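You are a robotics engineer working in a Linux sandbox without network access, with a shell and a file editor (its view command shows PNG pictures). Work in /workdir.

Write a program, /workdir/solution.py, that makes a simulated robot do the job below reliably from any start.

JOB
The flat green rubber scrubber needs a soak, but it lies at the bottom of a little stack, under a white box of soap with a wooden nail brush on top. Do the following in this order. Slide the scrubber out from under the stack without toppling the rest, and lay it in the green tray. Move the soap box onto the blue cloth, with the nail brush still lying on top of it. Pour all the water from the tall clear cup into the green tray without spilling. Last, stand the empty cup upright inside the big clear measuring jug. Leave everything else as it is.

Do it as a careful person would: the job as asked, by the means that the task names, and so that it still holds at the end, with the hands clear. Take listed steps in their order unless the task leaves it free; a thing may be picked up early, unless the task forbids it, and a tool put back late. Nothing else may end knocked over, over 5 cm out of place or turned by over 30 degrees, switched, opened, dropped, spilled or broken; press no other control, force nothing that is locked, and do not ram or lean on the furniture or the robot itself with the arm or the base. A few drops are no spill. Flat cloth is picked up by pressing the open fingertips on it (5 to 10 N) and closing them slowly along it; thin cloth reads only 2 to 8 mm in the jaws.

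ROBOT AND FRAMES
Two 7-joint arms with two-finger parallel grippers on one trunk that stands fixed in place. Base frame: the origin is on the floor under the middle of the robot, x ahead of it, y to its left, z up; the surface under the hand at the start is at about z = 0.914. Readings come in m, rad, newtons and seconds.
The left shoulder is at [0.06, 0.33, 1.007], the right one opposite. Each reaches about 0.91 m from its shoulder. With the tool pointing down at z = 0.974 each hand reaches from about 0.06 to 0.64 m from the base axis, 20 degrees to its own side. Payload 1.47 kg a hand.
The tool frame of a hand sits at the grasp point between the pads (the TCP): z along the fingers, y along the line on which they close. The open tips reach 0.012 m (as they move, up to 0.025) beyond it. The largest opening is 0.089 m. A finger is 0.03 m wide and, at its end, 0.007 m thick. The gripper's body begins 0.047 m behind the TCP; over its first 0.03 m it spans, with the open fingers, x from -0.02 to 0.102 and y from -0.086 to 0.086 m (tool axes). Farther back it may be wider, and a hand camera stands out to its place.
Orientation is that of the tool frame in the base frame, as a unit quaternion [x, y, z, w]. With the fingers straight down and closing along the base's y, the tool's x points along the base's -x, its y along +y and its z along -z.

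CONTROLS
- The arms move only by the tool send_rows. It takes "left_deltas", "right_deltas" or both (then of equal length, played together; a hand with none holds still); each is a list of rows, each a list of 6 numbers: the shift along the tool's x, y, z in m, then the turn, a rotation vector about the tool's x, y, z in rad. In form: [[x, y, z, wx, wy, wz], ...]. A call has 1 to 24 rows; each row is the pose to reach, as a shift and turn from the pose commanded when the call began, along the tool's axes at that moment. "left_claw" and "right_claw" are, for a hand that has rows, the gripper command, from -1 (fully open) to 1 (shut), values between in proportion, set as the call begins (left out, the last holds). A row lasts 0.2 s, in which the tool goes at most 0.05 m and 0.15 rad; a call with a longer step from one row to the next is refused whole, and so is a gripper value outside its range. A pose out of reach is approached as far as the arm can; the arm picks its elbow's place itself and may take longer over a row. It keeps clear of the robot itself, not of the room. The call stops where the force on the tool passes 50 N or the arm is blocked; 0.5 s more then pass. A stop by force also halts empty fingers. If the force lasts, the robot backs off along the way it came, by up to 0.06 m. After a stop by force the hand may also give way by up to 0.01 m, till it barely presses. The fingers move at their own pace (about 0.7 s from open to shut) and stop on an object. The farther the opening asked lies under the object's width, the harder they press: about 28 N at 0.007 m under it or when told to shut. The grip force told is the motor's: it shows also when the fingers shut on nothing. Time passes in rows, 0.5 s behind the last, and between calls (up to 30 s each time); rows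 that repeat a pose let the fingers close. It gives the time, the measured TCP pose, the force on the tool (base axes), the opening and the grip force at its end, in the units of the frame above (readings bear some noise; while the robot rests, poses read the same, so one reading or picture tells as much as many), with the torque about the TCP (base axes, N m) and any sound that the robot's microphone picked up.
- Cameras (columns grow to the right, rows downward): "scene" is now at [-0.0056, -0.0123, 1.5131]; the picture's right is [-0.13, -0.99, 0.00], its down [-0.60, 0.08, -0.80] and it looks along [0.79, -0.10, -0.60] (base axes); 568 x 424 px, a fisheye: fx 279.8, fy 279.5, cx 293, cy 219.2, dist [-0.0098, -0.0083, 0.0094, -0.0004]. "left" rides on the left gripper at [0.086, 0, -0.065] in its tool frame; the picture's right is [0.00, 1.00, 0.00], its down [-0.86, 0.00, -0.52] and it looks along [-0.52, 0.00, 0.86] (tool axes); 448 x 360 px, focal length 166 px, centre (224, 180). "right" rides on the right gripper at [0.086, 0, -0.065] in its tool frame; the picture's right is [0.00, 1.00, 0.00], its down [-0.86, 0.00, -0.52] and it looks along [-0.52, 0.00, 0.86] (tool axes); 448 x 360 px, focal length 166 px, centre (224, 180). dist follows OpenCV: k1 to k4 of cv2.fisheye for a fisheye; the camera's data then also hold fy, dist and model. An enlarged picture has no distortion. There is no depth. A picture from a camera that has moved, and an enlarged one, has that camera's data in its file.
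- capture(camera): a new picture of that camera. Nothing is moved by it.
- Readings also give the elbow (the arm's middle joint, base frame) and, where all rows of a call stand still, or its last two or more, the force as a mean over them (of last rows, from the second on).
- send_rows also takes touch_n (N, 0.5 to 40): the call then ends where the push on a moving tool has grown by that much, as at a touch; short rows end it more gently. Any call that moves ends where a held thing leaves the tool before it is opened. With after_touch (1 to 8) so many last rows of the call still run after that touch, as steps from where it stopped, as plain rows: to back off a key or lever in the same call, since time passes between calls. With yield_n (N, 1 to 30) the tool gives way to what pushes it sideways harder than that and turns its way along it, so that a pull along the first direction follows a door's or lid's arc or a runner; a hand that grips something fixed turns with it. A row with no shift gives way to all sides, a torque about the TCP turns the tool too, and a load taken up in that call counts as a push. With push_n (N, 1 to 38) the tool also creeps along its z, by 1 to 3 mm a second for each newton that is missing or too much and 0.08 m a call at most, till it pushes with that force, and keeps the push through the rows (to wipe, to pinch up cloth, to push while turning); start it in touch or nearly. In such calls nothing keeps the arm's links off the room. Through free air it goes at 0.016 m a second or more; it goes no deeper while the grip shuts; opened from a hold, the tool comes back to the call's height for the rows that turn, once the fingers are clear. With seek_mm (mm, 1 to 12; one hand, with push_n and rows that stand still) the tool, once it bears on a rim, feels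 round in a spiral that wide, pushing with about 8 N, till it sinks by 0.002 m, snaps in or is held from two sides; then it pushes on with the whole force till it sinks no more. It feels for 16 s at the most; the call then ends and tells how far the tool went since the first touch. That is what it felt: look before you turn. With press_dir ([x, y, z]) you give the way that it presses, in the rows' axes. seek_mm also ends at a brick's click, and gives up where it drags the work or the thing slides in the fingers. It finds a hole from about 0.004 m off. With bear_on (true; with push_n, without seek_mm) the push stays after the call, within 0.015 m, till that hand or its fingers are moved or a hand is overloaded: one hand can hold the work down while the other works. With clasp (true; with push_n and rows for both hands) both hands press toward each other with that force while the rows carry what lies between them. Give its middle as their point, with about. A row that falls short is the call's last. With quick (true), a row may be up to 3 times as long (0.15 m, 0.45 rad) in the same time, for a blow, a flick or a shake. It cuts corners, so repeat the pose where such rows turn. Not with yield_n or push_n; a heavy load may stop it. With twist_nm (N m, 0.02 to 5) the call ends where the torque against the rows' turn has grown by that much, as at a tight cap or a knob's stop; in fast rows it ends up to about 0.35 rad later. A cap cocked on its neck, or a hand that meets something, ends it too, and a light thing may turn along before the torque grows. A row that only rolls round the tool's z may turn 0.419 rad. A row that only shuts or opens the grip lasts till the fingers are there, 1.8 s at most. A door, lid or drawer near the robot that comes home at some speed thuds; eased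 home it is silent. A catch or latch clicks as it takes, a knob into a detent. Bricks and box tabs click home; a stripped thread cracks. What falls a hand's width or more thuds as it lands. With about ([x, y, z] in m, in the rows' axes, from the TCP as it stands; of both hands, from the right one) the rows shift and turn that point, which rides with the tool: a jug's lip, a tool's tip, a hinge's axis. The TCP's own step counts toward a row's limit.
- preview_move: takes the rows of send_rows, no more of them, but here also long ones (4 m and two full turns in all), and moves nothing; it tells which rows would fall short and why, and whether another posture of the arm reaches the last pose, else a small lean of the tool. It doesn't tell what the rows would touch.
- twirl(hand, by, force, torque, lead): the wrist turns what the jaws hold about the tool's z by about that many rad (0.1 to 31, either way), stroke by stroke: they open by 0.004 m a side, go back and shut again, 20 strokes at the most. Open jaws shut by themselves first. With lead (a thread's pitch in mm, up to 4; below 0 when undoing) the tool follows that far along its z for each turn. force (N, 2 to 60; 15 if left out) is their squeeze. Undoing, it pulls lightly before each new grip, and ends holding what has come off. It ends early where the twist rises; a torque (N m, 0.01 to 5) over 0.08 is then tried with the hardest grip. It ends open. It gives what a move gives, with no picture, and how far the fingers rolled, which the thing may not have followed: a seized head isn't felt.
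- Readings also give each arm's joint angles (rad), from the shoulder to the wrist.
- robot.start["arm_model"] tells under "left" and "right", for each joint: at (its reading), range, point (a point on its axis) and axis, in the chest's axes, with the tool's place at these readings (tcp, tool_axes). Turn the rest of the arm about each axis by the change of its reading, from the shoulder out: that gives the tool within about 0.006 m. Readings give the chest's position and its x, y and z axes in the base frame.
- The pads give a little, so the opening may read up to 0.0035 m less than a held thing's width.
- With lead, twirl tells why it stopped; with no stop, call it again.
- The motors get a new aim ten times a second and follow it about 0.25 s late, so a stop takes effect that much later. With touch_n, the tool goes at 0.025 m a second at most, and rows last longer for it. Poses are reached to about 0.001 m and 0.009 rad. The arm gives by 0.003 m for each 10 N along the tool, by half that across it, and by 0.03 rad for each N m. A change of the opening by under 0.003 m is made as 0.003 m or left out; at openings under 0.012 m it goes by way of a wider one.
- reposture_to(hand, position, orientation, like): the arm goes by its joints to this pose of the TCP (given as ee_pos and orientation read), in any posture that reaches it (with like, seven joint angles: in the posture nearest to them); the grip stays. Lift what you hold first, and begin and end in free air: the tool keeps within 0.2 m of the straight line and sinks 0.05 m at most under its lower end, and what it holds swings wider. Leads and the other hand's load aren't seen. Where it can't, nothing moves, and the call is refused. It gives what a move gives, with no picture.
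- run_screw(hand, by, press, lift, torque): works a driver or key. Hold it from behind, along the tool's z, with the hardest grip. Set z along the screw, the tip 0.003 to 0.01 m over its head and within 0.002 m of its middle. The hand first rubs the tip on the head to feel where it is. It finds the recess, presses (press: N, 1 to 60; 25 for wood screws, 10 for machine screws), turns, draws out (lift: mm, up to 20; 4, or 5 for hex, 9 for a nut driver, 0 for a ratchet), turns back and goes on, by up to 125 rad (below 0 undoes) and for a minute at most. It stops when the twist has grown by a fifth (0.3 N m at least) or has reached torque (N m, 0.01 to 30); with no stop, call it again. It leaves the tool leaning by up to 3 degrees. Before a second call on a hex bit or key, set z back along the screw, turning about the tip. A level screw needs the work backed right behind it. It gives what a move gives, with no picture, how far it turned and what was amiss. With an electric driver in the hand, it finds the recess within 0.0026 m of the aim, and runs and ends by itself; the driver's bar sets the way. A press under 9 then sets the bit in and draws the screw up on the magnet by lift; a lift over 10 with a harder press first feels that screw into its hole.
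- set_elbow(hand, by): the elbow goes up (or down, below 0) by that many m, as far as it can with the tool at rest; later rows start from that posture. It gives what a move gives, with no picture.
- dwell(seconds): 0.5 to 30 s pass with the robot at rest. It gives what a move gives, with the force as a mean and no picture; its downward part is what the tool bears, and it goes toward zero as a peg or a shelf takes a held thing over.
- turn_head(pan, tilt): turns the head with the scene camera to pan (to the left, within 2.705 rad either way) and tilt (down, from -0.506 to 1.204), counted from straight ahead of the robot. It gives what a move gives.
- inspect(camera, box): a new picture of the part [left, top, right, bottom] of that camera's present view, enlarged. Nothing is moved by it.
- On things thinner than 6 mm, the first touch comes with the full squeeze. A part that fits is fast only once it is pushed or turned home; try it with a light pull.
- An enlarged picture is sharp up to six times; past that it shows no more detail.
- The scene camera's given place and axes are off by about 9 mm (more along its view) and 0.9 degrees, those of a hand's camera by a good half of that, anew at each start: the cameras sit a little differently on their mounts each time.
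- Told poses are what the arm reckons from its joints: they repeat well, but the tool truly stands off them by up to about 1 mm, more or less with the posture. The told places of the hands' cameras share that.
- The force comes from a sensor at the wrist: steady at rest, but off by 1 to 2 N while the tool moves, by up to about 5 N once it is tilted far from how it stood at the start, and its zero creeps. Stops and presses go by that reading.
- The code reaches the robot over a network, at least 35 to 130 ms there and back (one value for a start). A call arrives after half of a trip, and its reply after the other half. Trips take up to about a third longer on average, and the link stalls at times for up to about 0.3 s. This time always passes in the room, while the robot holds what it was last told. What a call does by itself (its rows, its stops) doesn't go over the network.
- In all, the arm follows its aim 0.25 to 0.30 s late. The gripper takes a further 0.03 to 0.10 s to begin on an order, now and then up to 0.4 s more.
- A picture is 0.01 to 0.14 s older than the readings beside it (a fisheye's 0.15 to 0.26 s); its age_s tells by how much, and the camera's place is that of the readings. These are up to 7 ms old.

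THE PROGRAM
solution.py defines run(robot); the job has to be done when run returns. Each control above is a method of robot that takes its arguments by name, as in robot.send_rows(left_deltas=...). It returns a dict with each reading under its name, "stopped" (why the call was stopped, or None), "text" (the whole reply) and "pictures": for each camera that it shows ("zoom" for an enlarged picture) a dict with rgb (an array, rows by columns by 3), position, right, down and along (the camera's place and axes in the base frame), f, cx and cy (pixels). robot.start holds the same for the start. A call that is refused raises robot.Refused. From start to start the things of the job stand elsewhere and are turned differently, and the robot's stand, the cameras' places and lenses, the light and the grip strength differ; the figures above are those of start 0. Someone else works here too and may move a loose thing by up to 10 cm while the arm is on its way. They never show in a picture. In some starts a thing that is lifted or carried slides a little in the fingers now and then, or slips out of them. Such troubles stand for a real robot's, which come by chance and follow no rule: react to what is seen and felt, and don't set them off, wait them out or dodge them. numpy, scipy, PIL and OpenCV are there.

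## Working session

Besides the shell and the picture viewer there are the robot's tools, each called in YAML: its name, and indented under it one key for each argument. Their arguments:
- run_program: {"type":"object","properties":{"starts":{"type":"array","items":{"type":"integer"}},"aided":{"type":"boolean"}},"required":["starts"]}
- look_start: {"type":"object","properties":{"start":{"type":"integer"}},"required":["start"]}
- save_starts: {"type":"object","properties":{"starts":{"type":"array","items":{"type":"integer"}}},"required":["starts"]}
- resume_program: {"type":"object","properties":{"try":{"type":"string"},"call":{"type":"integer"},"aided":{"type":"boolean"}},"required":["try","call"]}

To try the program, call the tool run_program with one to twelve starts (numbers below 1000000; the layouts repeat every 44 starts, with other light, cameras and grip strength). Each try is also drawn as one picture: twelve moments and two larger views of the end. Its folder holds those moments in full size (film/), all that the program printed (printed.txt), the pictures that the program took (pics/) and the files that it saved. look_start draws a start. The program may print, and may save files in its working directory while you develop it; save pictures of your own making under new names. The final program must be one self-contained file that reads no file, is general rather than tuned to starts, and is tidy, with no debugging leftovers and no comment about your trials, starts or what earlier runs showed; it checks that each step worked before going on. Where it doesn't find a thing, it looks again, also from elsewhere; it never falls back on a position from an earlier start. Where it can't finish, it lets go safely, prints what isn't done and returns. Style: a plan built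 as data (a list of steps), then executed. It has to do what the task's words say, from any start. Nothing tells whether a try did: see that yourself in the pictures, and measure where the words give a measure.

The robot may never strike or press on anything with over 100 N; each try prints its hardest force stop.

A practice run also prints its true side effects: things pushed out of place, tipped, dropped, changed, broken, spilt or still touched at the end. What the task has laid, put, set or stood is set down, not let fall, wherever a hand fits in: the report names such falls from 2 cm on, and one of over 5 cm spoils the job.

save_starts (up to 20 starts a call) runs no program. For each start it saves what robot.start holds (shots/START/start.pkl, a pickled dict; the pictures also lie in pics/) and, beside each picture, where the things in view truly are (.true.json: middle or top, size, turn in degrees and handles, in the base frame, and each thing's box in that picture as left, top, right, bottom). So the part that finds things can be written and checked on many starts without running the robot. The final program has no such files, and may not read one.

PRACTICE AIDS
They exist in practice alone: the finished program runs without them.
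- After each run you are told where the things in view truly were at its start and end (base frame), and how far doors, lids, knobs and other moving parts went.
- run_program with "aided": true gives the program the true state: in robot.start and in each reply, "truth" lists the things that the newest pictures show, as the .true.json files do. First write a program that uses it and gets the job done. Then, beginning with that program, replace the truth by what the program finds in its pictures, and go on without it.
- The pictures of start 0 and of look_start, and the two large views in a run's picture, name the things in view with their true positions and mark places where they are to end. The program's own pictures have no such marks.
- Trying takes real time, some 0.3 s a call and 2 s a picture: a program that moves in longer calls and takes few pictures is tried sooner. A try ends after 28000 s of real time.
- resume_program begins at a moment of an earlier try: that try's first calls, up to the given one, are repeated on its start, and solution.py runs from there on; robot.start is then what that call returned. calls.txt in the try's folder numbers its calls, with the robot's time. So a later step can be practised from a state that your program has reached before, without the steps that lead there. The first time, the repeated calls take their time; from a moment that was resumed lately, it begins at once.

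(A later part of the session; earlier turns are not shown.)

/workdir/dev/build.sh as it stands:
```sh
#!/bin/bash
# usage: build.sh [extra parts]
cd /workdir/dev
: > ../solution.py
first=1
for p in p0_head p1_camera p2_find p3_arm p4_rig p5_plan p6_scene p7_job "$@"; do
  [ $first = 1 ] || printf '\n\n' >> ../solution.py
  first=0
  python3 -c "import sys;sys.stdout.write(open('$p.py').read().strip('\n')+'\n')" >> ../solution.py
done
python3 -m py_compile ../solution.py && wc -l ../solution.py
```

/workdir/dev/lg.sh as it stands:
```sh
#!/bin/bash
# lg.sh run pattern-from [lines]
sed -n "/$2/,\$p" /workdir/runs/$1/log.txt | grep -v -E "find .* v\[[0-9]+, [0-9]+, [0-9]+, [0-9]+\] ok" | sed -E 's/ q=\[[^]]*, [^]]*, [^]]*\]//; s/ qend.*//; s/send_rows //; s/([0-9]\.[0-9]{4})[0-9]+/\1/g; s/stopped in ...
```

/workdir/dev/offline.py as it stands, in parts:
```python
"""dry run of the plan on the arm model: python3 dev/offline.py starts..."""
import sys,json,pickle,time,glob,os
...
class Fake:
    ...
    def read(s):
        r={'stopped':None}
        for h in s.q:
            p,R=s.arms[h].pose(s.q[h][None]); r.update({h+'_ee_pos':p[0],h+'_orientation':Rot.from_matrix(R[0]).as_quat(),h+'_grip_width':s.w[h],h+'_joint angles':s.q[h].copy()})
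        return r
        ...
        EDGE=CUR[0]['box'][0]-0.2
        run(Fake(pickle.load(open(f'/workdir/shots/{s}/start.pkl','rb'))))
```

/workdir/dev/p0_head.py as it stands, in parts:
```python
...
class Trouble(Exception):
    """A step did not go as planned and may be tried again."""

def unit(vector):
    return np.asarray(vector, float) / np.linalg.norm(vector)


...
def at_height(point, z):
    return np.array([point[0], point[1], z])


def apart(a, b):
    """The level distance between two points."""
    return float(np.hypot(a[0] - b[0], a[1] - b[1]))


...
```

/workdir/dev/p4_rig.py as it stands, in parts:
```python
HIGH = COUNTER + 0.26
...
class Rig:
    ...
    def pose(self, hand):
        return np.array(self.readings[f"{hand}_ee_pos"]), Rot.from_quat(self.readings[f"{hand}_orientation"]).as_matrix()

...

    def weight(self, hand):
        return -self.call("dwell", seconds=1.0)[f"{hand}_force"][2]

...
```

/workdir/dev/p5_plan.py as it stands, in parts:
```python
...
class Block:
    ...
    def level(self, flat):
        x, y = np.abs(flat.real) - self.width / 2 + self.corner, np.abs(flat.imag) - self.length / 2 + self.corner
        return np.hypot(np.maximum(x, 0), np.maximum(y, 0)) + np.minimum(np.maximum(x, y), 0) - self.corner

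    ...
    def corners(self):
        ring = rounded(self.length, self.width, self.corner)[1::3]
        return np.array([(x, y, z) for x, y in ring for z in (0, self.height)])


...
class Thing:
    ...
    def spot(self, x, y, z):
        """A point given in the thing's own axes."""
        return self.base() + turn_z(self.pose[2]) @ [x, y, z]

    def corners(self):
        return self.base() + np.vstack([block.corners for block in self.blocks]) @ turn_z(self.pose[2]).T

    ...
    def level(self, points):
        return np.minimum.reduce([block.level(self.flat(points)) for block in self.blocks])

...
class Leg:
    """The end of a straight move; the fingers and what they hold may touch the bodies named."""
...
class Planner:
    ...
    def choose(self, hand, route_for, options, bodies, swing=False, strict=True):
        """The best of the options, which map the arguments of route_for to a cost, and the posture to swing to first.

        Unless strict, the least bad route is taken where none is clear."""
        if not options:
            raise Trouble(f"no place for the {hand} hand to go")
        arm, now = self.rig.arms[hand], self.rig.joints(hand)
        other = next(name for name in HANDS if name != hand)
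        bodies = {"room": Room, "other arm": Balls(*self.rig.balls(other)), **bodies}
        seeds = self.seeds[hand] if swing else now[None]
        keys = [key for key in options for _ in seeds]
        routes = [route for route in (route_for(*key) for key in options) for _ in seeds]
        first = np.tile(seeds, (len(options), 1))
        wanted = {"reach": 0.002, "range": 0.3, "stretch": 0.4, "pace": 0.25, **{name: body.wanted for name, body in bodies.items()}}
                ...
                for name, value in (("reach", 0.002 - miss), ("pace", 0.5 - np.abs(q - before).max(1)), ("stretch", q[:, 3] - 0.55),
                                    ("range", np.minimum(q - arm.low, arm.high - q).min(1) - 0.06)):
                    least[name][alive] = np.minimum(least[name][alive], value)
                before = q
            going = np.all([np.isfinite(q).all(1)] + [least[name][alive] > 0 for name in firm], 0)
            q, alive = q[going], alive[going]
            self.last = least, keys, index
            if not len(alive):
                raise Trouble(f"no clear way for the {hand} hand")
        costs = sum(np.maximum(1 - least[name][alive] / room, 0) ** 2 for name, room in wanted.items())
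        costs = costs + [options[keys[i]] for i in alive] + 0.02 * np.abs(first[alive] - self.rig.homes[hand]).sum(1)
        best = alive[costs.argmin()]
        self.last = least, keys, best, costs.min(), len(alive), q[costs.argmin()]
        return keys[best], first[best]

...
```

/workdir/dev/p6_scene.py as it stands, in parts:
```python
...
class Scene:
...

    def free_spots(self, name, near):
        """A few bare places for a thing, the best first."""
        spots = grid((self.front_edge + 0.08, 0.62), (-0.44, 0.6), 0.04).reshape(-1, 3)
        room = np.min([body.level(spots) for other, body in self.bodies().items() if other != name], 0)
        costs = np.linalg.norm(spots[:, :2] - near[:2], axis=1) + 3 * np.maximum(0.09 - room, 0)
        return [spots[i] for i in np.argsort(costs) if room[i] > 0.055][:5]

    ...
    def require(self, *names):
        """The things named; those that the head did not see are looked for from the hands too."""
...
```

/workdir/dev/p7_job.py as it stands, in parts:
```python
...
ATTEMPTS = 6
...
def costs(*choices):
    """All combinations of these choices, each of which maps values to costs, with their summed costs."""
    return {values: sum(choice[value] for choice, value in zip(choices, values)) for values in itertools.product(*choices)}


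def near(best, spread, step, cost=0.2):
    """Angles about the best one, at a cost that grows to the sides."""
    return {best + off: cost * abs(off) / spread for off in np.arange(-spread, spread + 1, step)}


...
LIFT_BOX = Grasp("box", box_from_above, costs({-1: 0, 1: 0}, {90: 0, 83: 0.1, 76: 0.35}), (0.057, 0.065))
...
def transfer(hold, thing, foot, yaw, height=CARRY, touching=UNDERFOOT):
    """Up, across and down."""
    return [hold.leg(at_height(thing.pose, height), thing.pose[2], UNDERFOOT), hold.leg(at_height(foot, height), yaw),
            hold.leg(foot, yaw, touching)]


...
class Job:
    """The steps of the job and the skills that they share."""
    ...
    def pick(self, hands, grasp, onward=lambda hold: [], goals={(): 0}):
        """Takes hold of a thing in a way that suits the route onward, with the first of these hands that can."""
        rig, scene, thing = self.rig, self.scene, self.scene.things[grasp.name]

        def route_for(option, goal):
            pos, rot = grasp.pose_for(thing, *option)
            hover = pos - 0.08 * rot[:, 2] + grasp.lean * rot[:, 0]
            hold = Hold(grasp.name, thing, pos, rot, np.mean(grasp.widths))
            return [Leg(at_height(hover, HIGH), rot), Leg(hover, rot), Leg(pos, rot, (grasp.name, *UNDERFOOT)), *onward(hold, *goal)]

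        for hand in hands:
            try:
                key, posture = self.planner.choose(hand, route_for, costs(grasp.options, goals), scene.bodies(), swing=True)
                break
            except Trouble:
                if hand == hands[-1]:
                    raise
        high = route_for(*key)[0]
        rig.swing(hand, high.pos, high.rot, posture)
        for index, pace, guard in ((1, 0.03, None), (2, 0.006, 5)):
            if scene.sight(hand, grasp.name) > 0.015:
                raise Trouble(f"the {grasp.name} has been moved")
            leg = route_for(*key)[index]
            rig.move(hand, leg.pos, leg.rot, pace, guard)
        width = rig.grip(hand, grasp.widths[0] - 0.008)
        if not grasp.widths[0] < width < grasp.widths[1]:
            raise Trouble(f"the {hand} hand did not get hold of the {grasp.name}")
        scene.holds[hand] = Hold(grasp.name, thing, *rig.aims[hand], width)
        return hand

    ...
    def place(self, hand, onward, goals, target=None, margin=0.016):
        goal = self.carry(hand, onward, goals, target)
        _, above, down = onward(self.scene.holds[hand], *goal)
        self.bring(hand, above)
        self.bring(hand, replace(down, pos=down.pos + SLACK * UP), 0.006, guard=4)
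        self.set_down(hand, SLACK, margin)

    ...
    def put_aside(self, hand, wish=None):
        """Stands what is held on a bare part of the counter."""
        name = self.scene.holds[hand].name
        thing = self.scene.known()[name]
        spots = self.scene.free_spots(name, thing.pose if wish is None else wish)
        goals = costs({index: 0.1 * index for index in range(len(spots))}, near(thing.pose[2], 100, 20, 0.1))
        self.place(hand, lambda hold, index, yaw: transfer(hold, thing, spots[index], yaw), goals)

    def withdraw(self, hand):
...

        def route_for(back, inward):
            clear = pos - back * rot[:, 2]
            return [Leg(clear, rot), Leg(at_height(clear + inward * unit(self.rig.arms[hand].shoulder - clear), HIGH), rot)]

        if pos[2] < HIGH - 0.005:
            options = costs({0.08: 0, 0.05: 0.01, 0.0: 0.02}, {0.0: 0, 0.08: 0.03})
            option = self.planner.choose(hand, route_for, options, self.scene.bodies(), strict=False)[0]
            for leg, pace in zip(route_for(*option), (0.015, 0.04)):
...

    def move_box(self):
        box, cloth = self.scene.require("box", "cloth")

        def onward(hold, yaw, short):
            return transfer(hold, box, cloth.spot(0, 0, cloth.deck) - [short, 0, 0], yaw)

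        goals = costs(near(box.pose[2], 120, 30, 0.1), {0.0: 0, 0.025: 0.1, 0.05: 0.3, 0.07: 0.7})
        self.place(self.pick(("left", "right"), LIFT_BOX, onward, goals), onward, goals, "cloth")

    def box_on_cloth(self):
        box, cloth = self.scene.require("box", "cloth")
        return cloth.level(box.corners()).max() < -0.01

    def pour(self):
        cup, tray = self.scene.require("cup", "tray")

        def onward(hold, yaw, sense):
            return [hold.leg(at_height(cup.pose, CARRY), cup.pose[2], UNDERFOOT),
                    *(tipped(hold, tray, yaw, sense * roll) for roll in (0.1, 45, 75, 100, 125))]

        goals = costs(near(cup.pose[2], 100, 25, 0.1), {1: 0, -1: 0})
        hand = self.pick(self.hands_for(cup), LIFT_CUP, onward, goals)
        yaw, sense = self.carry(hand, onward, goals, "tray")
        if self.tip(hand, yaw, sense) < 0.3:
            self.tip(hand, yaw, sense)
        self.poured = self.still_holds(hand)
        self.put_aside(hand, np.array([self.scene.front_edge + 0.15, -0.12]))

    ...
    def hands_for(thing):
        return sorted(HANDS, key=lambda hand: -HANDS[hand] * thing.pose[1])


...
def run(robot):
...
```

```bash
cd /workdir; python3 - <<'E'
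p='dev/p7_job.py'; s=open(p).read()
s=s.replace('''            return [Leg(at_height(hover, HIGH), rot), Leg(hover, rot),''','''            return [Leg(rig.high_over(hand, hover), rot), Leg(hover, rot),''')
s=s.replace('''        def route_for(back, inward):
            clear = pos - back * rot[:, 2]
            return [Leg(clear, rot), Leg(at_height(clear + inward * unit(self.rig.arms[hand].shoulder - clear), HIGH), rot)]

        if pos[2] < HIGH - 0.005:
            options = costs({0.08: 0, 0.05: 0.01, 0.0: 0.02}, {0.0: 0, 0.08: 0.03})
''','''        def route_for(back):
            clear = pos - back * rot[:, 2]
            return [Leg(clear, rot), Leg(self.rig.high_over(hand, clear), rot)]

        if pos[2] < HIGH - 0.005:
            options = costs({0.08: 0, 0.05: 0.01, 0.0: 0.02})
''')
s=s.replace('''        box, cloth = self.scene.require("box", "cloth")

        def onward(hold, yaw, short):
            return transfer(hold, box, cloth.spot(0, 0, cloth.deck) - [short, 0, 0], yaw)

        goals = costs(near(box.pose[2], 120, 30, 0.1), {0.0: 0, 0.025: 0.1, 0.05: 0.3, 0.07: 0.7})
''','''        """Where no hand reaches both the box and the cloth's middle, one brings it part of the way for the other."""
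        box, cloth = self.scene.require("box", "cloth")

        def onward(hold, yaw, short):
            return transfer(hold, box, cloth.spot(0, 0, cloth.deck) - [*short, 0], yaw)

        shorts = {(0, 0): 0, (0.025, 0): 0.1, (0.05, 0): 0.3, (0.05, 0.035): 0.5, (0.08, 0.08): 1.5, (0.13, 0.09): 2, (0.18, 0.13): 3}
        goals = costs(near(box.pose[2], 120, 30, 0.1), shorts)
''')
s=s.replace('''        return cloth.level(box.corners()).max() < -0.01
''','''        return cloth.level(box.corners()).max() < -0.01 and apart(box.pose, cloth.pose) < 0.08
''')
open(p,'w').write(s)
p='dev/p4_rig.py'; s=open(p).read()
s=s.replace('''    def weight(self, hand):''','''    def high_over(self, hand, point):
        """A place in free air over a point, drawn in toward the shoulder if that is far off."""
        shoulder = self.arms[hand].shoulder
        return at_height(shoulder + (point - shoulder) * min(1, 0.6 / apart(point, shoulder)), HIGH)

    def weight(self, hand):''')
open(p,'w').write(s)
p='dev/offline.py'; s=open(p).read()
s=s.replace("        run(Fake(","        ATTEMPTS=2; run(Fake(")
open(p,'w').write(s)
E
cat > dev/off.sh <<'E'
#!/bin/bash
cd /workdir; (python3 dev/offline.py 0 1 2 3 4 8 > tmp/o1.txt 2>&1 &  python3 dev/offline.py 9 13 14 16 17 18 > tmp/o2.txt 2>&1; wait)
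cat tmp/o1.txt tmp/o2.txt | grep -E "==|FAIL|Not done|Trace|Error|$1" | sed -E "s/^(== start [0-9]+).*('box': [^]]*\]).*/\1 \2/; s/Job.pick.<locals>.route_for//; s/(FAIL.* leg [0-9]).*/\1/" | cut -c1-${2:-130} | uniq
E
chmod +x dev/off.sh; dev/off.sh ', (90|83|76|70)\], \[[-0-9.]*, \['
```

```text
== start 0 'box': [0.51, -0.16, 0.0]
   left  pick     [[-1, 76], [48.0, [0, 0]]] c=1.12 170/1890 5.3s {'stretch': 0.272, 'box': 0.006}
== start 1 'box': [0.51, -0.1, 0.0]
   left  pick     [[-1, 76], [48.0, [0, 0]]] c=1.21 189/1890 3.6s {'stretch': 0.224, 'box': 0.006}
   FAIL right  leg 4
   FAIL left  leg 4
   FAIL right  leg 4
   FAIL left  leg 4
Not done: stand the cup in the jug
== start 2 'box': [0.56, -0.1, 0.0]
   left  pick     [[-1, 76], [48.0, [0.025, 0]]] c=1.43 125/1890 4.6s {'stretch': 0.179, 'box': 0.006}
== start 3 'box': [0.51, -0.16, 0.0]
   left  pick     [[-1, 76], [48.0, [0, 0]]] c=1.17 125/1890 4.2s {'stretch': 0.271, 'box': 0.006, 'handle': 0.031}
== start 4 'box': [0.56, -0.16, 0.0]
   FAIL left  leg 3
   right pick     [[1, 76], [-72.0, [0.08, 0.08]]] c=2.52 232/1890 9.4s {'box': 0.006}
   FAIL left  leg 3
   right pick     [[1, 76], [-72.0, [0.08, 0.08]]] c=2.46 90/1890 4.5s {'box': 0.006}
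Not done: move the soap box with the brush onto the cloth; pour the water into the tray; stand the cup in the jug
== start 8 'box': [0.51, -0.2, 0.0]
   FAIL left  leg 3
   right pick     [[1, 76], [-42.0, [0.05, 0]]] c=1.28 683/1890 12.7s {'box': 0.006}
== start 9 'box': [0.51, -0.2, 0.0]
   FAIL left  leg 3
   right pick     [[1, 76], [-42.0, [0.05, 0]]] c=1.28 638/1890 14.2s {'box': 0.006}
== start 13 'box': [0.46, -0.16, 0.0]
   left  pick     [[-1, 76], [18.0, [0, 0]]] c=1.04 222/1890 4.8s {'stretch': 0.309, 'box': 0.006}
== start 14 'box': [0.56, -0.1, 0.0]
   left  pick     [[-1, 76], [48.0, [0.025, 0]]] c=1.43 90/1890 4.0s {'stretch': 0.177, 'box': 0.006}
== start 16 'box': [0.51, -0.1, 0.0]
   left  pick     [[-1, 76], [48.0, [0, 0]]] c=1.21 190/1890 5.4s {'stretch': 0.225, 'box': 0.006}
== start 17 'box': [0.51, -0.16, 0.0]
   left  pick     [[-1, 76], [48.0, [0, 0]]] c=1.12 170/1890 3.6s {'stretch': 0.27, 'box': 0.006}
== start 18 'box': [0.56, -0.16, 0.0]
   FAIL left  leg 3
   right pick     [[1, 90], [-12.000000000000002, [0.18, 0.13]]] c=4.96 203/1890 5.9s {'box': 0.004, 'handle': -0.004}
   left  pick     [[-1, 76], [48.0, [0.05, 0]]] c=1.96 85/1890 3.8s {'stretch': 0.083, 'box': 0.006}
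```

```bash
cd /workdir; python3 - <<'E'
p='dev/p7_job.py'; s=open(p).read()
a=s.index('    def move_box(self):'); b=s.index('    def box_on_cloth')
s=s[:a]+'''    def move_box(self):
        """Where no hand reaches both the box and the cloth, one hand first brings the box nearer to the other."""
        box, cloth = self.scene.require("box", "cloth")

        def onward(hold, yaw, short):
            return transfer(hold, box, cloth.spot(0, 0, cloth.deck) - [*short, 0], yaw)

        goals = costs(near(box.pose[2], 120, 30, 0.1), {(0, 0): 0, (0.025, 0): 0.1, (0.05, 0): 0.3, (0.05, 0.035): 0.5})
        try:
            hand = self.pick(("left", "right"), LIFT_BOX, onward, goals)
        except NoWay:
            self.put_aside(self.pick(self.hands_for(box), LIFT_BOX), self.scene.middle())
        else:
            self.place(hand, onward, goals, "cloth")

'''+s[b:]
s=s.replace('''self.put_aside(hand, np.array([self.scene.front_edge + 0.15, -0.12]))''','''self.put_aside(hand, self.scene.middle())''')
s=s.replace('''            except Trouble:
                if hand == hands[-1]:''','''            except NoWay:
                if hand == hands[-1]:''')
s=s.replace(" and apart(box.pose, cloth.pose) < 0.08","")
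open(p,'w').write(s)
p='dev/p6_scene.py'; s=open(p).read()
s=s.replace('''    def free_spots(''','''    def middle(self):
        """A place that both hands reach well."""
        return np.array([self.front_edge + 0.15, -0.12])

    def free_spots(''')
open(p,'w').write(s)
p='dev/p5_plan.py'; s=open(p).read()
s=s.replace('raise Trouble(f"no place','raise NoWay(f"no place').replace('raise Trouble(f"no clear way','raise NoWay(f"no clear way')
open(p,'w').write(s)
p='dev/p0_head.py'; s=open(p).read()
s=s.replace('''def unit(''','''class NoWay(Trouble):
    """No route was found, and nothing has moved."""


def unit(''',1)
open(p,'w').write(s)
E
dev/off.sh ', (90|83|76|70)\], \[([-0-9.]*, \[|\]\])'; dev/build.sh log
```

```text
== start 0 'box': [0.51, -0.16, 0.0]
   left  pick     [[-1, 76], [48.0, [0, 0]]] c=1.12 80/1080 1.9s {'stretch': 0.272, 'box': 0.006}
== start 1 'box': [0.51, -0.1, 0.0]
   left  pick     [[-1, 76], [48.0, [0, 0]]] c=1.21 90/1080 1.7s {'stretch': 0.224, 'box': 0.006}
   FAIL right  leg 4
   FAIL left  leg 4
   FAIL right  leg 4
   FAIL left  leg 4
Not done: stand the cup in the jug
== start 2 'box': [0.56, -0.1, 0.0]
   left  pick     [[-1, 76], [48.0, [0.025, 0]]] c=1.43 50/1080 2.1s {'stretch': 0.179, 'box': 0.006}
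== start 3 'box': [0.51, -0.16, 0.0]
   left  pick     [[-1, 76], [48.0, [0, 0]]] c=1.17 80/1080 1.8s {'stretch': 0.271, 'box': 0.006, 'handle': 0.031}
== start 4 'box': [0.56, -0.16, 0.0]
   FAIL left  leg 3
   FAIL right  leg 4
   right pick     [[1, 90], []] c=0.74 20/30 0.1s {'box': 0.004}
   left  pick     [[-1, 76], [48.0, [0.05, 0]]] c=1.45 25/1080 1.6s {'stretch': 0.251, 'box': 0.006}
== start 8 'box': [0.51, -0.2, 0.0]
   FAIL left  leg 3
   right pick     [[1, 76], [-42.0, [0.05, 0]]] c=1.28 77/1080 5.1s {'box': 0.006}
== start 9 'box': [0.51, -0.2, 0.0]
   FAIL left  leg 3
   right pick     [[1, 76], [-42.0, [0.05, 0]]] c=1.28 77/1080 5.4s {'box': 0.006}
== start 13 'box': [0.46, -0.16, 0.0]
   left  pick     [[-1, 76], [18.0, [0, 0]]] c=1.04 110/1080 2.2s {'stretch': 0.309, 'box': 0.006}
== start 14 'box': [0.56, -0.1, 0.0]
   left  pick     [[-1, 76], [48.0, [0.025, 0]]] c=1.43 50/1080 1.5s {'stretch': 0.177, 'box': 0.006}
== start 16 'box': [0.51, -0.1, 0.0]
   left  pick     [[-1, 76], [48.0, [0, 0]]] c=1.21 90/1080 1.6s {'stretch': 0.225, 'box': 0.006}
== start 17 'box': [0.51, -0.16, 0.0]
   left  pick     [[-1, 76], [48.0, [0, 0]]] c=1.12 80/1080 1.8s {'stretch': 0.27, 'box': 0.006}
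== start 18 'box': [0.56, -0.16, 0.0]
   FAIL left  leg 3
   FAIL right  leg 4
   right pick     [[1, 90], []] c=1.96 15/30 0.1s {'box': 0.004, 'handle': -0.004}
   left  pick     [[-1, 76], [48.0, [0.05, 0]]] c=1.83 25/1080 1.6s {'stretch': 0.252, 'box': 0.006, 'handle': 0.016}
1515 ../solution.py
```

run_program:
  starts: [14,0,2,4,8,13]
  aided: true

```text
start 14: the program ran to its end; ended at 196 s after 117 calls; force stops 0; side effects: none; picture: runs/013_start14/film.png
truly, at the start (base frame, m): silicone scrubber middle [0.55, -0.099, 0.921], turned -90.0 degrees; peg tray top [0.523, 0.121, 0.918], turned -11.0 degrees; soap box middle [0.559, -0.105, 0.944], turned -90.0 degrees; face cloth middle [0.781, 0.128, 0.917], its own corners [[0.646, 0.266, 0.918], [0.643, 0.004, 0.917], [0.908, -0.004, 0.916], [0.912, 0.259, 0.919]], 100% lying open; tall plastic cup middle [0.58, 0.591, 0.987], turned 74.0 degrees; peg tray middle [0.523, 0.121, 0.934], turned -11.0 degrees; jug top [0.434, -0.497, 0.918], turned -106.0 degrees; nail brush middle [0.559, -0.105, 0.978], turned -90.0 degrees; striped sport socks middle [0.71, -0.1, 0.941]; striped sport socks middle [0.7, -0.22, 0.941]; measuring jug middle [0.43, -0.511, 0.986], turned -106.0 degrees
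truly, at the end (base frame, m): silicone scrubber middle [0.522, 0.121, 0.925], turned -92.0 degrees; peg tray top [0.523, 0.121, 0.918], turned -11.0 degrees; soap box middle [0.583, -0.106, 0.931], turned -106.0 degrees; face cloth middle [0.781, 0.128, 0.917], its own corners [[0.646, 0.266, 0.918], [0.643, 0.004, 0.917], [0.908, -0.004, 0.916], [0.912, 0.259, 0.919]], 100% lying open; tall plastic cup middle [0.58, 0.591, 0.987], turned 74.0 degrees; peg tray middle [0.523, 0.121, 0.934], turned -11.0 degrees; jug top [0.434, -0.497, 0.918], turned -106.0 degrees; nail brush middle [0.583, -0.106, 0.965], turned -106.0 degrees; striped sport socks middle [0.71, -0.1, 0.941]; sink stopper middle [0.67, 0.33, 0.928], turned -90.0 degrees; sponge middle [0.71, 0.45, 0.93]; tumble dryer start button middle [0.444, 0.147, 0.76], slid to -0.0 (shut 0.0, open 0.002); tumble dryer power button middle [0.444, 0.252, 0.76], slid to -0.0 (shut 0.0, open 0.002); striped sport socks middle [0.7, -0.22, 0.941]; tumble dryer program dial middle [0.436, 0.407, 0.776], turned to 0.0 degrees (shut 0.0, open 315.0)
truly, parts that move: tumble dryer program dial turns from 0 (shut) to 315 (open) degrees: 0 at the start, 0 to 0 on the way, 0 at the end; tumble dryer water tank slides from 0 (shut) to 200 (open) mm: 0 at the start, 0 to 0 on the way, 0 at the end; top drawer slides from 0 (shut) to 420 (open) mm: 0 at the start, 0 to 0 on the way, 0 at the end; kitchen scale tare button slides from 0 (shut) to 2 (open) mm: -0 at the start, -0 to -0 on the way, -0 at the end; tumble dryer start button slides from 0 (shut) to 2 (open) mm: -0 at the start, -0 to -0 on the way, -0 at the end; tumble dryer power button slides from 0 (shut) to 2 (open) mm: -0 at the start, -0 to -0 on the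 way, -0 at the end
lay the scrubber in the tray: the right hand fell short
lay the scrubber in the tray: the right hand fell short
lay the scrubber in the tray: the right hand fell short
lay the scrubber in the tray: the right hand fell short
lay the scrubber in the tray: the right hand fell short
lay the scrubber in the tray: the right hand fell short
lay the scrubber in the tray: the right hand fell short
Not done: lay the scrubber in the tray; move the soap box with the brush onto the cloth; pour the water into the tray; stand the cup in the jug

start 0: the program ran to its end; ended at 407 s after 214 calls; force stops 0; side effects: none; picture: runs/013_start0/film.png
truly, at the start (base frame, m): silicone scrubber middle [0.5, -0.149, 0.921], turned -90.0 degrees; peg tray top [0.452, 0.092, 0.918], turned 169.0 degrees; soap box middle [0.509, -0.155, 0.944], turned -90.0 degrees; face cloth middle [0.731, 0.078, 0.917], its own corners [[0.596, 0.216, 0.918], [0.593, -0.046, 0.917], [0.858, -0.054, 0.916], [0.862, 0.209, 0.919]], 100% lying open; tall plastic cup middle [0.511, 0.435, 0.987], turned 37.0 degrees; peg tray middle [0.452, 0.092, 0.934], turned 169.0 degrees; jug top [0.486, -0.468, 0.918], turned -70.0 degrees; nail brush middle [0.509, -0.155, 0.978], turned -90.0 degrees; striped sport socks middle [0.66, -0.15, 0.941]; striped sport socks middle [0.65, -0.27, 0.941]; measuring jug middle [0.491, -0.482, 0.986], turned -70.0 degrees
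truly, at the end (base frame, m): silicone scrubber middle [0.451, 0.093, 0.925], turned -90.0 degrees; peg tray top [0.452, 0.092, 0.918], turned 169.0 degrees; soap box middle [0.733, 0.077, 0.936], turned -17.0 degrees; face cloth middle [0.731, 0.078, 0.917], its own corners [[0.596, 0.216, 0.918], [0.593, -0.046, 0.917], [0.858, -0.054, 0.916], [0.862, 0.209, 0.919]], 100% lying open; tall plastic cup middle [0.483, -0.467, 0.991], turned 17.0 degrees; peg tray middle [0.452, 0.092, 0.934], turned 169.0 degrees; jug top [0.486, -0.468, 0.918], turned -70.0 degrees; measuring jug middle [0.491, -0.482, 0.986], turned -70.0 degrees; worn sponge middle [0.624, -0.505, 0.925]; sponge middle [0.66, 0.4, 0.93]; sink stopper middle [0.62, 0.28, 0.928], turned -90.0 degrees; striped sport socks middle [0.65, -0.27, 0.941]; powder scoop middle [0.77, -0.45, 0.935], turned -10.0 degrees; scrubbing brush middle [0.79, 0.383, 0.956], turned -82.0 degrees
truly, parts that move: tumble dryer program dial turns from 0 (shut) to 315 (open) degrees: 0 at the start, 0 to 0 on the way, 0 at the end; tumble dryer water tank slides from 0 (shut) to 200 (open) mm: 0 at the start, 0 to 0 on the way, 0 at the end; top drawer slides from 0 (shut) to 420 (open) mm: 0 at the start, 0 to 0 on the way, 0 at the end; kitchen scale tare button slides from 0 (shut) to 2 (open) mm: -0 at the start, -0 to -0 on the way, -0 at the end; tumble dryer start button slides from 0 (shut) to 2 (open) mm: -0 at the start, -0 to -0 on the way, -0 at the end; tumble dryer power button slides from 0 (shut) to 2 (open) mm: -0 at the start, -0 to -0 on the way, -0 at the end; spray bottle trigger turns from 0 (shut) to 20 (open) degrees: -0 at the start, -0 to -0 on the way, -0 at the end; washer start button slides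 from 0 (shut) to 3 (open) mm: -0 at the start, -0 to -0 on the way, -0 at the end
The job is done.

start 2: the program ran to its end; ended at 512 s after 263 calls; force stops 0; side effects: none; picture: runs/013_start2/film.png
truly, at the start (base frame, m): silicone scrubber middle [0.55, -0.099, 0.921], turned -90.0 degrees; peg tray top [0.475, 0.213, 0.918], turned 84.0 degrees; soap box middle [0.559, -0.105, 0.944], turned -90.0 degrees; face cloth middle [0.781, 0.128, 0.917], its own corners [[0.646, 0.266, 0.918], [0.643, 0.004, 0.917], [0.908, -0.004, 0.916], [0.912, 0.259, 0.919]], 100% lying open; tall plastic cup middle [0.443, 0.484, 0.987], turned 35.0 degrees; peg tray middle [0.475, 0.213, 0.934], turned 84.0 degrees; jug top [0.479, -0.48, 0.918], turned 92.0 degrees; nail brush middle [0.559, -0.105, 0.978], turned -90.0 degrees
truly, at the end (base frame, m): silicone scrubber middle [0.475, 0.213, 0.925], turned -65.0 degrees; peg tray top [0.475, 0.213, 0.918], turned 84.0 degrees; soap box middle [0.759, 0.126, 0.936], turned -20.0 degrees; face cloth middle [0.781, 0.128, 0.917], its own corners [[0.646, 0.266, 0.918], [0.643, 0.004, 0.917], [0.908, -0.004, 0.916], [0.912, 0.259, 0.919]], 100% lying open; tall plastic cup middle [0.481, -0.482, 0.991], turned 6.0 degrees; peg tray middle [0.475, 0.213, 0.934], turned 84.0 degrees; jug top [0.479, -0.48, 0.918], turned 92.0 degrees; measuring jug middle [0.478, -0.465, 0.986], turned 92.0 degrees; worn sponge middle [0.674, -0.455, 0.925]; sink stopper middle [0.67, 0.33, 0.928], turned -90.0 degrees; sponge middle [0.71, 0.45, 0.93]; striped sport socks middle [0.7, -0.22, 0.941]; tumble dryer program dial middle [0.436, 0.407, 0.776], turned to 0.0 degrees (shut 0.0, open 315.0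)
truly, parts that move: tumble dryer program dial turns from 0 (shut) to 315 (open) degrees: 0 at the start, 0 to 0 on the way, 0 at the end; tumble dryer water tank slides from 0 (shut) to 200 (open) mm: 0 at the start, 0 to 0 on the way, 0 at the end; top drawer slides from 0 (shut) to 420 (open) mm: 0 at the start, 0 to 0 on the way, 0 at the end; kitchen scale tare button slides from 0 (shut) to 2 (open) mm: -0 at the start, -0 to -0 on the way, -0 at the end; tumble dryer power button slides from 0 (shut) to 2 (open) mm: -0 at the start, -0 to -0 on the way, -0 at the end; tumble dryer start button slides from 0 (shut) to 2 (open) mm: -0 at the start, -0 to -0 on the way, -0 at the end; middle drawer slides from 0 (shut) to 420 (open) mm: 0 at the start, 0 to 0 on the way, 0 at the end; spray bottle trigger turns from 0 (shut) to 20 (open) degrees: -0 at the start, -0 to -0 on the way, -0 at the end
lay the scrubber in the tray: the right hand did not get hold of the scrubber
The job is done.

start 4: the program ran to its end; ended at 197 s after 117 calls; force stops 0; side effects: none; picture: runs/013_start4/film.png
truly, at the start (base frame, m): silicone scrubber middle [0.55, -0.149, 0.921], turned -90.0 degrees; peg tray top [0.483, 0.129, 0.918], turned 58.0 degrees; soap box middle [0.559, -0.155, 0.944], turned -90.0 degrees; face cloth middle [0.781, 0.078, 0.917], its own corners [[0.646, 0.216, 0.918], [0.643, -0.047, 0.917], [0.908, -0.054, 0.916], [0.912, 0.208, 0.919]], 100% lying open; tall plastic cup middle [0.486, 0.367, 0.987], turned 98.0 degrees; peg tray middle [0.483, 0.129, 0.934], turned 58.0 degrees; jug top [0.562, -0.394, 0.918], turned 163.0 degrees; nail brush middle [0.559, -0.155, 0.978], turned -90.0 degrees
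truly, at the end (base frame, m): silicone scrubber middle [0.482, 0.129, 0.925], turned -90.0 degrees; peg tray top [0.483, 0.129, 0.918], turned 58.0 degrees; soap box middle [0.583, -0.155, 0.931], turned -101.0 degrees; face cloth middle [0.781, 0.078, 0.917], its own corners [[0.646, 0.216, 0.918], [0.643, -0.047, 0.917], [0.908, -0.054, 0.916], [0.912, 0.208, 0.919]], 100% lying open; tall plastic cup middle [0.486, 0.367, 0.987], turned 98.0 degrees; peg tray middle [0.483, 0.129, 0.934], turned 58.0 degrees; nail brush middle [0.583, -0.156, 0.965], turned -101.0 degrees; sink stopper middle [0.67, 0.28, 0.928], turned -90.0 degrees; tumble dryer start button middle [0.444, 0.097, 0.76], slid to -0.0 (shut 0.0, open 0.002); sponge middle [0.71, 0.4, 0.93]; tumble dryer power button middle [0.444, 0.202, 0.76], slid to -0.0 (shut 0.0, open 0.002); striped sport socks middle [0.71, -0.15, 0.941]; tumble dryer program dial middle [0.436, 0.357, 0.776], turned to 0.0 degrees (shut 0.0, open 315.0)
truly, parts that move: tumble dryer program dial turns from 0 (shut) to 315 (open) degrees: 0 at the start, 0 to 0 on the way, 0 at the end; tumble dryer water tank slides from 0 (shut) to 200 (open) mm: 0 at the start, 0 to 0 on the way, 0 at the end; top drawer slides from 0 (shut) to 420 (open) mm: 0 at the start, 0 to 0 on the way, 0 at the end; kitchen scale tare button slides from 0 (shut) to 2 (open) mm: -0 at the start, -0 to -0 on the way, -0 at the end; middle drawer slides from 0 (shut) to 420 (open) mm: 0 at the start, 0 to 0 on the way, 0 at the end; tumble dryer start button slides from 0 (shut) to 2 (open) mm: -0 at the start, -0 to -0 on the way, -0 at the end; tumble dryer power button slides from 0 (shut) to 2 (open) mm: -0 at the start, -0 to -0 on the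 way, -0 at the end
lay the scrubber in the tray: the right hand fell short
lay the scrubber in the tray: the right hand fell short
lay the scrubber in the tray: the right hand fell short
lay the scrubber in the tray: the right hand fell short
lay the scrubber in the tray: the right hand fell short
lay the scrubber in the tray: the right hand fell short
lay the scrubber in the tray: the right hand fell short
Not done: lay the scrubber in the tray; move the soap box with the brush onto the cloth; pour the water into the tray; stand the cup in the jug

start 8: the program ran to its end; ended at 405 s after 213 calls; force stops 0; side effects: none; picture: runs/013_start8/film.png
truly, at the start (base frame, m): silicone scrubber middle [0.5, -0.199, 0.921], turned -90.0 degrees; peg tray top [0.419, 0.05, 0.918], turned -82.0 degrees; soap box middle [0.509, -0.205, 0.944], turned -90.0 degrees; face cloth middle [0.731, 0.028, 0.917], its own corners [[0.596, 0.166, 0.918], [0.593, -0.096, 0.917], [0.858, -0.104, 0.916], [0.862, 0.159, 0.919]], 100% lying open; tall plastic cup middle [0.435, 0.23, 0.987], turned -145.0 degrees; peg tray middle [0.419, 0.05, 0.934], turned -82.0 degrees; jug top [0.451, -0.471, 0.918], turned -97.0 degrees; measuring jug middle [0.449, -0.486, 0.986], turned -97.0 degrees; nail brush middle [0.509, -0.205, 0.978], turned -90.0 degrees; striped sport socks middle [0.65, -0.32, 0.941]
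truly, at the end (base frame, m): silicone scrubber middle [0.419, 0.051, 0.925], turned -90.0 degrees; peg tray top [0.419, 0.05, 0.918], turned -83.0 degrees; soap box middle [0.684, 0.027, 0.936], turned -137.0 degrees; face cloth middle [0.731, 0.028, 0.917], its own corners [[0.596, 0.166, 0.918], [0.593, -0.096, 0.917], [0.858, -0.104, 0.916], [0.862, 0.159, 0.919]], 100% lying open; tall plastic cup middle [0.449, -0.47, 0.991], turned 156.0 degrees; peg tray middle [0.419, 0.05, 0.934], turned -83.0 degrees; jug top [0.451, -0.471, 0.918], turned -97.0 degrees; measuring jug middle [0.449, -0.486, 0.986], turned -97.0 degrees; worn sponge middle [0.624, -0.555, 0.925]; striped sport socks middle [0.65, -0.32, 0.941]; sponge middle [0.66, 0.35, 0.93]; sink stopper middle [0.62, 0.23, 0.928], turned -90.0 degrees; striped sport socks middle [0.66, -0.2, 0.941]; powder scoop middle [0.77, -0.5, 0.935], turned -10.0 degrees; scrubbing brush middle [0.79, 0.333, 0.956], turned -82.0 degrees
truly, parts that move: tumble dryer water tank slides from 0 (shut) to 200 (open) mm: 0 at the start, 0 to 0 on the way, 0 at the end; top drawer slides from 0 (shut) to 420 (open) mm: 0 at the start, 0 to 0 on the way, 0 at the end; kitchen scale tare button slides from 0 (shut) to 2 (open) mm: -0 at the start, -0 to -0 on the way, -0 at the end; tumble dryer program dial turns from 0 (shut) to 315 (open) degrees: 0 at the start, 0 to 0 on the way, 0 at the end; tumble dryer start button slides from 0 (shut) to 2 (open) mm: -0 at the start, -0 to -0 on the way, -0 at the end; tumble dryer power button slides from 0 (shut) to 2 (open) mm: -0 at the start, -0 to -0 on the way, -0 at the end; spray bottle trigger turns from 0 (shut) to 20 (open) degrees: -0 at the start, -0 to -0 on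 the way, -0 at the end
The job is done.

start 13: the program ran to its end; ended at 223 s after 134 calls; force stops 0; side effects: none; picture: runs/013_start13/film.png
truly, at the start (base frame, m): silicone scrubber middle [0.45, -0.149, 0.921], turned -90.0 degrees; peg tray top [0.393, 0.178, 0.918], turned -117.0 degrees; soap box middle [0.459, -0.155, 0.944], turned -90.0 degrees; face cloth middle [0.681, 0.078, 0.917], its own corners [[0.546, 0.216, 0.918], [0.543, -0.047, 0.917], [0.808, -0.054, 0.916], [0.812, 0.209, 0.919]], 100% lying open; tall plastic cup middle [0.417, 0.478, 0.987], turned -167.0 degrees; peg tray middle [0.393, 0.178, 0.934], turned -117.0 degrees; jug top [0.419, -0.375, 0.918], turned -23.0 degrees; nail brush middle [0.459, -0.155, 0.978], turned -90.0 degrees; measuring jug middle [0.432, -0.381, 0.986], turned -23.0 degrees
truly, at the end (base frame, m): silicone scrubber middle [0.392, 0.178, 0.925], turned -94.0 degrees; peg tray top [0.393, 0.178, 0.918], turned -117.0 degrees; soap box middle [0.481, -0.159, 0.931], turned -111.0 degrees; face cloth middle [0.681, 0.078, 0.917], its own corners [[0.546, 0.216, 0.918], [0.543, -0.047, 0.917], [0.808, -0.054, 0.916], [0.812, 0.209, 0.919]], 100% lying open; tall plastic cup middle [0.417, 0.478, 0.987], turned -167.0 degrees; peg tray middle [0.393, 0.178, 0.934], turned -117.0 degrees; jug top [0.419, -0.375, 0.918], turned -23.0 degrees; sink stopper middle [0.57, 0.28, 0.928], turned -90.0 degrees; sponge middle [0.61, 0.4, 0.93]; nail brush middle [0.481, -0.159, 0.965], turned -111.0 degrees; scrubbing brush middle [0.74, 0.383, 0.956], turned -82.0 degrees; tumble dryer program dial middle [0.336, 0.357, 0.776], turned to 0.0 degrees (shut 0.0, open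 315.0)
truly, parts that move: tumble dryer water tank slides from 0 (shut) to 200 (open) mm: 0 at the start, 0 to 0 on the way, 0 at the end; kitchen scale tare button slides from 0 (shut) to 2 (open) mm: -0 at the start, -0 to -0 on the way, -0 at the end; top drawer slides from 0 (shut) to 420 (open) mm: 0 at the start, 0 to 0 on the way, 0 at the end; tumble dryer program dial turns from 0 (shut) to 315 (open) degrees: 0 at the start, 0 to 0 on the way, 0 at the end
lay the scrubber in the tray: the right hand met something
lay the scrubber in the tray: the right hand fell short
lay the scrubber in the tray: the right hand fell short
lay the scrubber in the tray: the right hand fell short
lay the scrubber in the tray: the right hand fell short
lay the scrubber in the tray: the right hand fell short
lay the scrubber in the tray: the right hand fell short
lay the scrubber in the tray: the right hand fell short
Not done: lay the scrubber in the tray; move the soap box with the brush onto the cloth; pour the water into the tray; stand the cup in the jug
```

```bash
cd /workdir; dev/lg.sh 013_start14 "STEP lay" 22; echo; dev/lg.sh 013_start13 "STEP lay" 16; echo;  dev/lg.sh 013_start2 "STEP lay" 22; grep -h "~~" runs/013_start*/log.txt | cut -c1-120 | head -20
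```

```text
== STEP lay the scrubber in the tray
  plan right pick [[-1, 90.0], [-1.7287]] c=0.08 139/210 0.7s {}
81 t=142.7 reposture_to right 0r at [0.4511, -0.1048, 1.1742] F[-0.1, -0.2, 0.1] w=0.0888 
  find scrubber v[29, 30] ok [0.46, -0.098, 0.034] q=[np.float32(0.96)] err [0.4, -0.4] 0.0 0.7s
85 t=147.4 right 10r at [0.451, -0.1045, 1.0168] F[-0.3, -0.1, 0.0] w=0.0888 
  find scrubber v[31, 32] ok [0.461, -0.099, 0.417] q=[np.float32(0.96)] err [0.8, -0.6] 0.4 0.7s
89 t=154.8 right 23r at [0.4512, -0.1051, 0.9371] F[-0.2, -0.1, 0.3] w=0.0888 
90 t=155.8 right 1r at [0.4514, -0.105, 0.9381] F[-0.8, -0.3, 2.6] w=0.0605 
  plan right lay_scrubber [-1.7287] c=0.06 7/7 0.1s {}
92 t=159.4 right 9r at [0.4518, -0.1051, 1.0169] F[-0.6, -0.1, -0.6] w=0.0605 
93 t=164.0 right 20r at [0.5122, 0.1145, 1.0168] F[-0.7, 0.0, -0.2] w=0.0605 
  find tray v[33, 34] ok [0.523, 0.121, 78.096] q=[np.float32(0.95)] err [-0.1, -0.2] -0.9 0.6s
97 t=166.9 right 2r at [0.5132, 0.1145, 1.0168] F[-0.5, 0.0, 0.0] w=0.0605 
98 t=170.2 right 13r at [0.5138, 0.1148, 0.9706] F[-0.5, 0.1, -0.1] w=0.0605 
99 t=175.4 right 24r at [0.5138, 0.1149, 0.9418] F[-0.6, 0.3, 0.8] w=0.0605 STOP 23 (right hand): touch
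100 t=176.4 right 1r at [0.5138, 0.1149, 0.9418] F[-0.4, 0.0, 0.4] w=0.0764 
  plan right withdraw [0.08] c=115.31 3/3 0.0s {'reach': -0.019, 'stretch': -0.191, 'tray': 0.012}
102 t=180.1 right 10r at [0.5129, 0.1147, 1.0216] F[-0.6, -0.3, 0.0] w=0.0764 
103 t=181.9 right 7r at [0.495, 0.0973, 1.13] F[-0.4, 0.2, 0.0] w=0.0764 
  !! TROUBLE the right hand fell short
104 t=182.9 right 1r at [0.494, 0.0969, 1.13] F[-0.2, 0.1, 0.5] w=0.0883 
  plan right withdraw [0.0] c=105.00 3/3 0.0s {'reach': -0.018, 'stretch': -0.213}

== STEP lay the scrubber in the tray
  plan right pick [[-1, 90.0], [-0.0239]] c=0.05 140/210 0.9s {}
81 t=143.8 reposture_to right 0r at [0.349, -0.1557, 1.1744] F[0.2, -0.2, -0.3] w=0.0884 
  find scrubber v[29, 30] ok [0.358, -0.149, 0.135] q=[np.float32(0.96)] err [0.1, 0.2] 0.1 0.7s
85 t=148.4 right 10r at [0.3486, -0.1549, 1.0169] F[0.2, 0.1, 0.2] w=0.0884 
  find scrubber v[31, 32] ok [0.358, -0.149, 2.503] q=[np.float32(0.97)] err [0.3, -0.1] 2.5 0.7s
  ~~ truth scrubber [0.358, -0.149, 0.921, 0.0, 0.0] -> [0.405, -0.094, 0.921, -3.0, 0.0]
89 t=156.0 right 23r at [0.3496, -0.1555, 0.9398] F[0.4, 0.2, 0.8] w=0.0888 STOP 23 (right hand): touch
  !! TROUBLE the right hand met something
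  plan right withdraw [0.08] c=0.05 3/3 0.0s {}
90 t=158.7 right 10r at [0.3489, -0.1562, 1.0193] F[0.4, 0.0, -0.3] w=0.0884 
91 t=160.7 right 7r at [0.3487, -0.1556, 1.1737] F[0.4, 0.1, -0.1] w=0.0884 
92 t=162.7 reposture_to right 0r at [0.45, -0.4406, 1.2202] F[0.4, 0.6, -0.7] w=0.0884 
  plan right pick [[-1, 90.0], [-3.6504]] c=0.19 154/210 0.8s {'box': 0.013}
98 t=169.8 reposture_to right 0r at [0.3957, -0.1004, 1.1742] F[0.4, 0.2, 0.1] w=0.0884 
  find scrubber v[37, 38] ok [0.405, -0.094, -3.273] q=[np.float32(0.98)] err [-0.1, -0.5] -0.3 0.7s

== STEP lay the scrubber in the tray
  plan right pick [[-1, 80.0], [29.8138]] c=0.33 61/210 0.9s {}
81 t=144.9 reposture_to right 0r at [0.4354, -0.0949, 1.1741] F[0.1, -0.2, -0.3] w=0.0888 
  find scrubber v[29, 30] ok [0.461, -0.096, -0.186] q=[np.float32(0.97)] err [0.2, 0.8] -0.2 1.4s
85 t=149.6 right 10r at [0.4362, -0.0949, 1.0179] F[-0.2, 0.2, -0.2] w=0.0888 
  find scrubber v[31, 32] ok [0.462, -0.096, -0.186] q=[np.float32(0.98)] err [0.6, 0.8] -0.2 0.8s
  ~~ truth scrubber [0.461, -0.097, 0.921, 0.0, 0.0] -> [0.502, -0.065, 0.921, 0.0, 0.0]
89 t=157.0 right 23r at [0.449, -0.1003, 0.941] F[-1.0, 0.6, 3.3] w=0.0891 
  ~~ truth scrubber [0.502, -0.065, 0.921, 0.0, 0.0] -> [0.495, -0.089, 0.921, -3.0, 0.0]
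90 t=158.3 right 1r at [0.4521, -0.0974, 0.9483] F[2.4, 3.3, 12.3] w=0.0505 
  !! TROUBLE the right hand did not get hold of the scrubber
92 t=161.4 right 1r at [0.4521, -0.0975, 0.9488] F[-0.2, 0.5, 0.0] w=0.0888 
  plan right withdraw [0.08] c=0.06 3/3 0.0s {}
94 t=165.2 right 10r at [0.4369, -0.095, 1.0181] F[-0.3, 0.4, -0.2] w=0.0888 
95 t=167.2 right 7r at [0.4362, -0.0952, 1.1741] F[0.0, 0.1, -0.6] w=0.0888 
96 t=169.5 reposture_to right 0r at [0.4497, -0.4401, 1.2197] F[-0.8, -0.1, -0.2] w=0.0888 
  plan right pick [[-1, 80.0], [25.6012]] c=0.63 61/210 0.8s {'box': 0.009}
102 t=177.6 reposture_to right 0r at [0.4701, -0.0844, 1.1736] F[-0.6, 0.4, -0.4] w=0.0888 
  find scrubber v[37, 38] ok [0.496, -0.088, -4.399] q=[np.float32(0.97)] err [0.6, 0.3] -0.4 0.7s
106 t=182.3 right 10r at [0.4704, -0.0846, 1.0185] F[-0.4, 0.2, 0.0] w=0.0888 
  find scrubber v[39, 40] ok [0.496, -0.088, -4.016] q=[np.float32(0.97)] err [0.9, 0.3] -0.0 0.7s
110 t=189.7 right 23r at [0.4829, -0.0911, 0.9394] F[-0.5, 0.6, -0.1] w=0.0888 
  ~~ truth scrubber [0.358, -0.149, 0.921, 0.0, 0.0] -> [0.405, -0.094, 0.921, -3.0, 0.0]
  ~~ truth scrubber [0.461, -0.097, 0.921, 0.0, 0.0] -> [0.502, -0.065, 0.921, 0.0, 0.0]
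  ~~ truth scrubber [0.502, -0.065, 0.921, 0.0, 0.0] -> [0.495, -0.089, 0.921, -3.0, 0.0]
```

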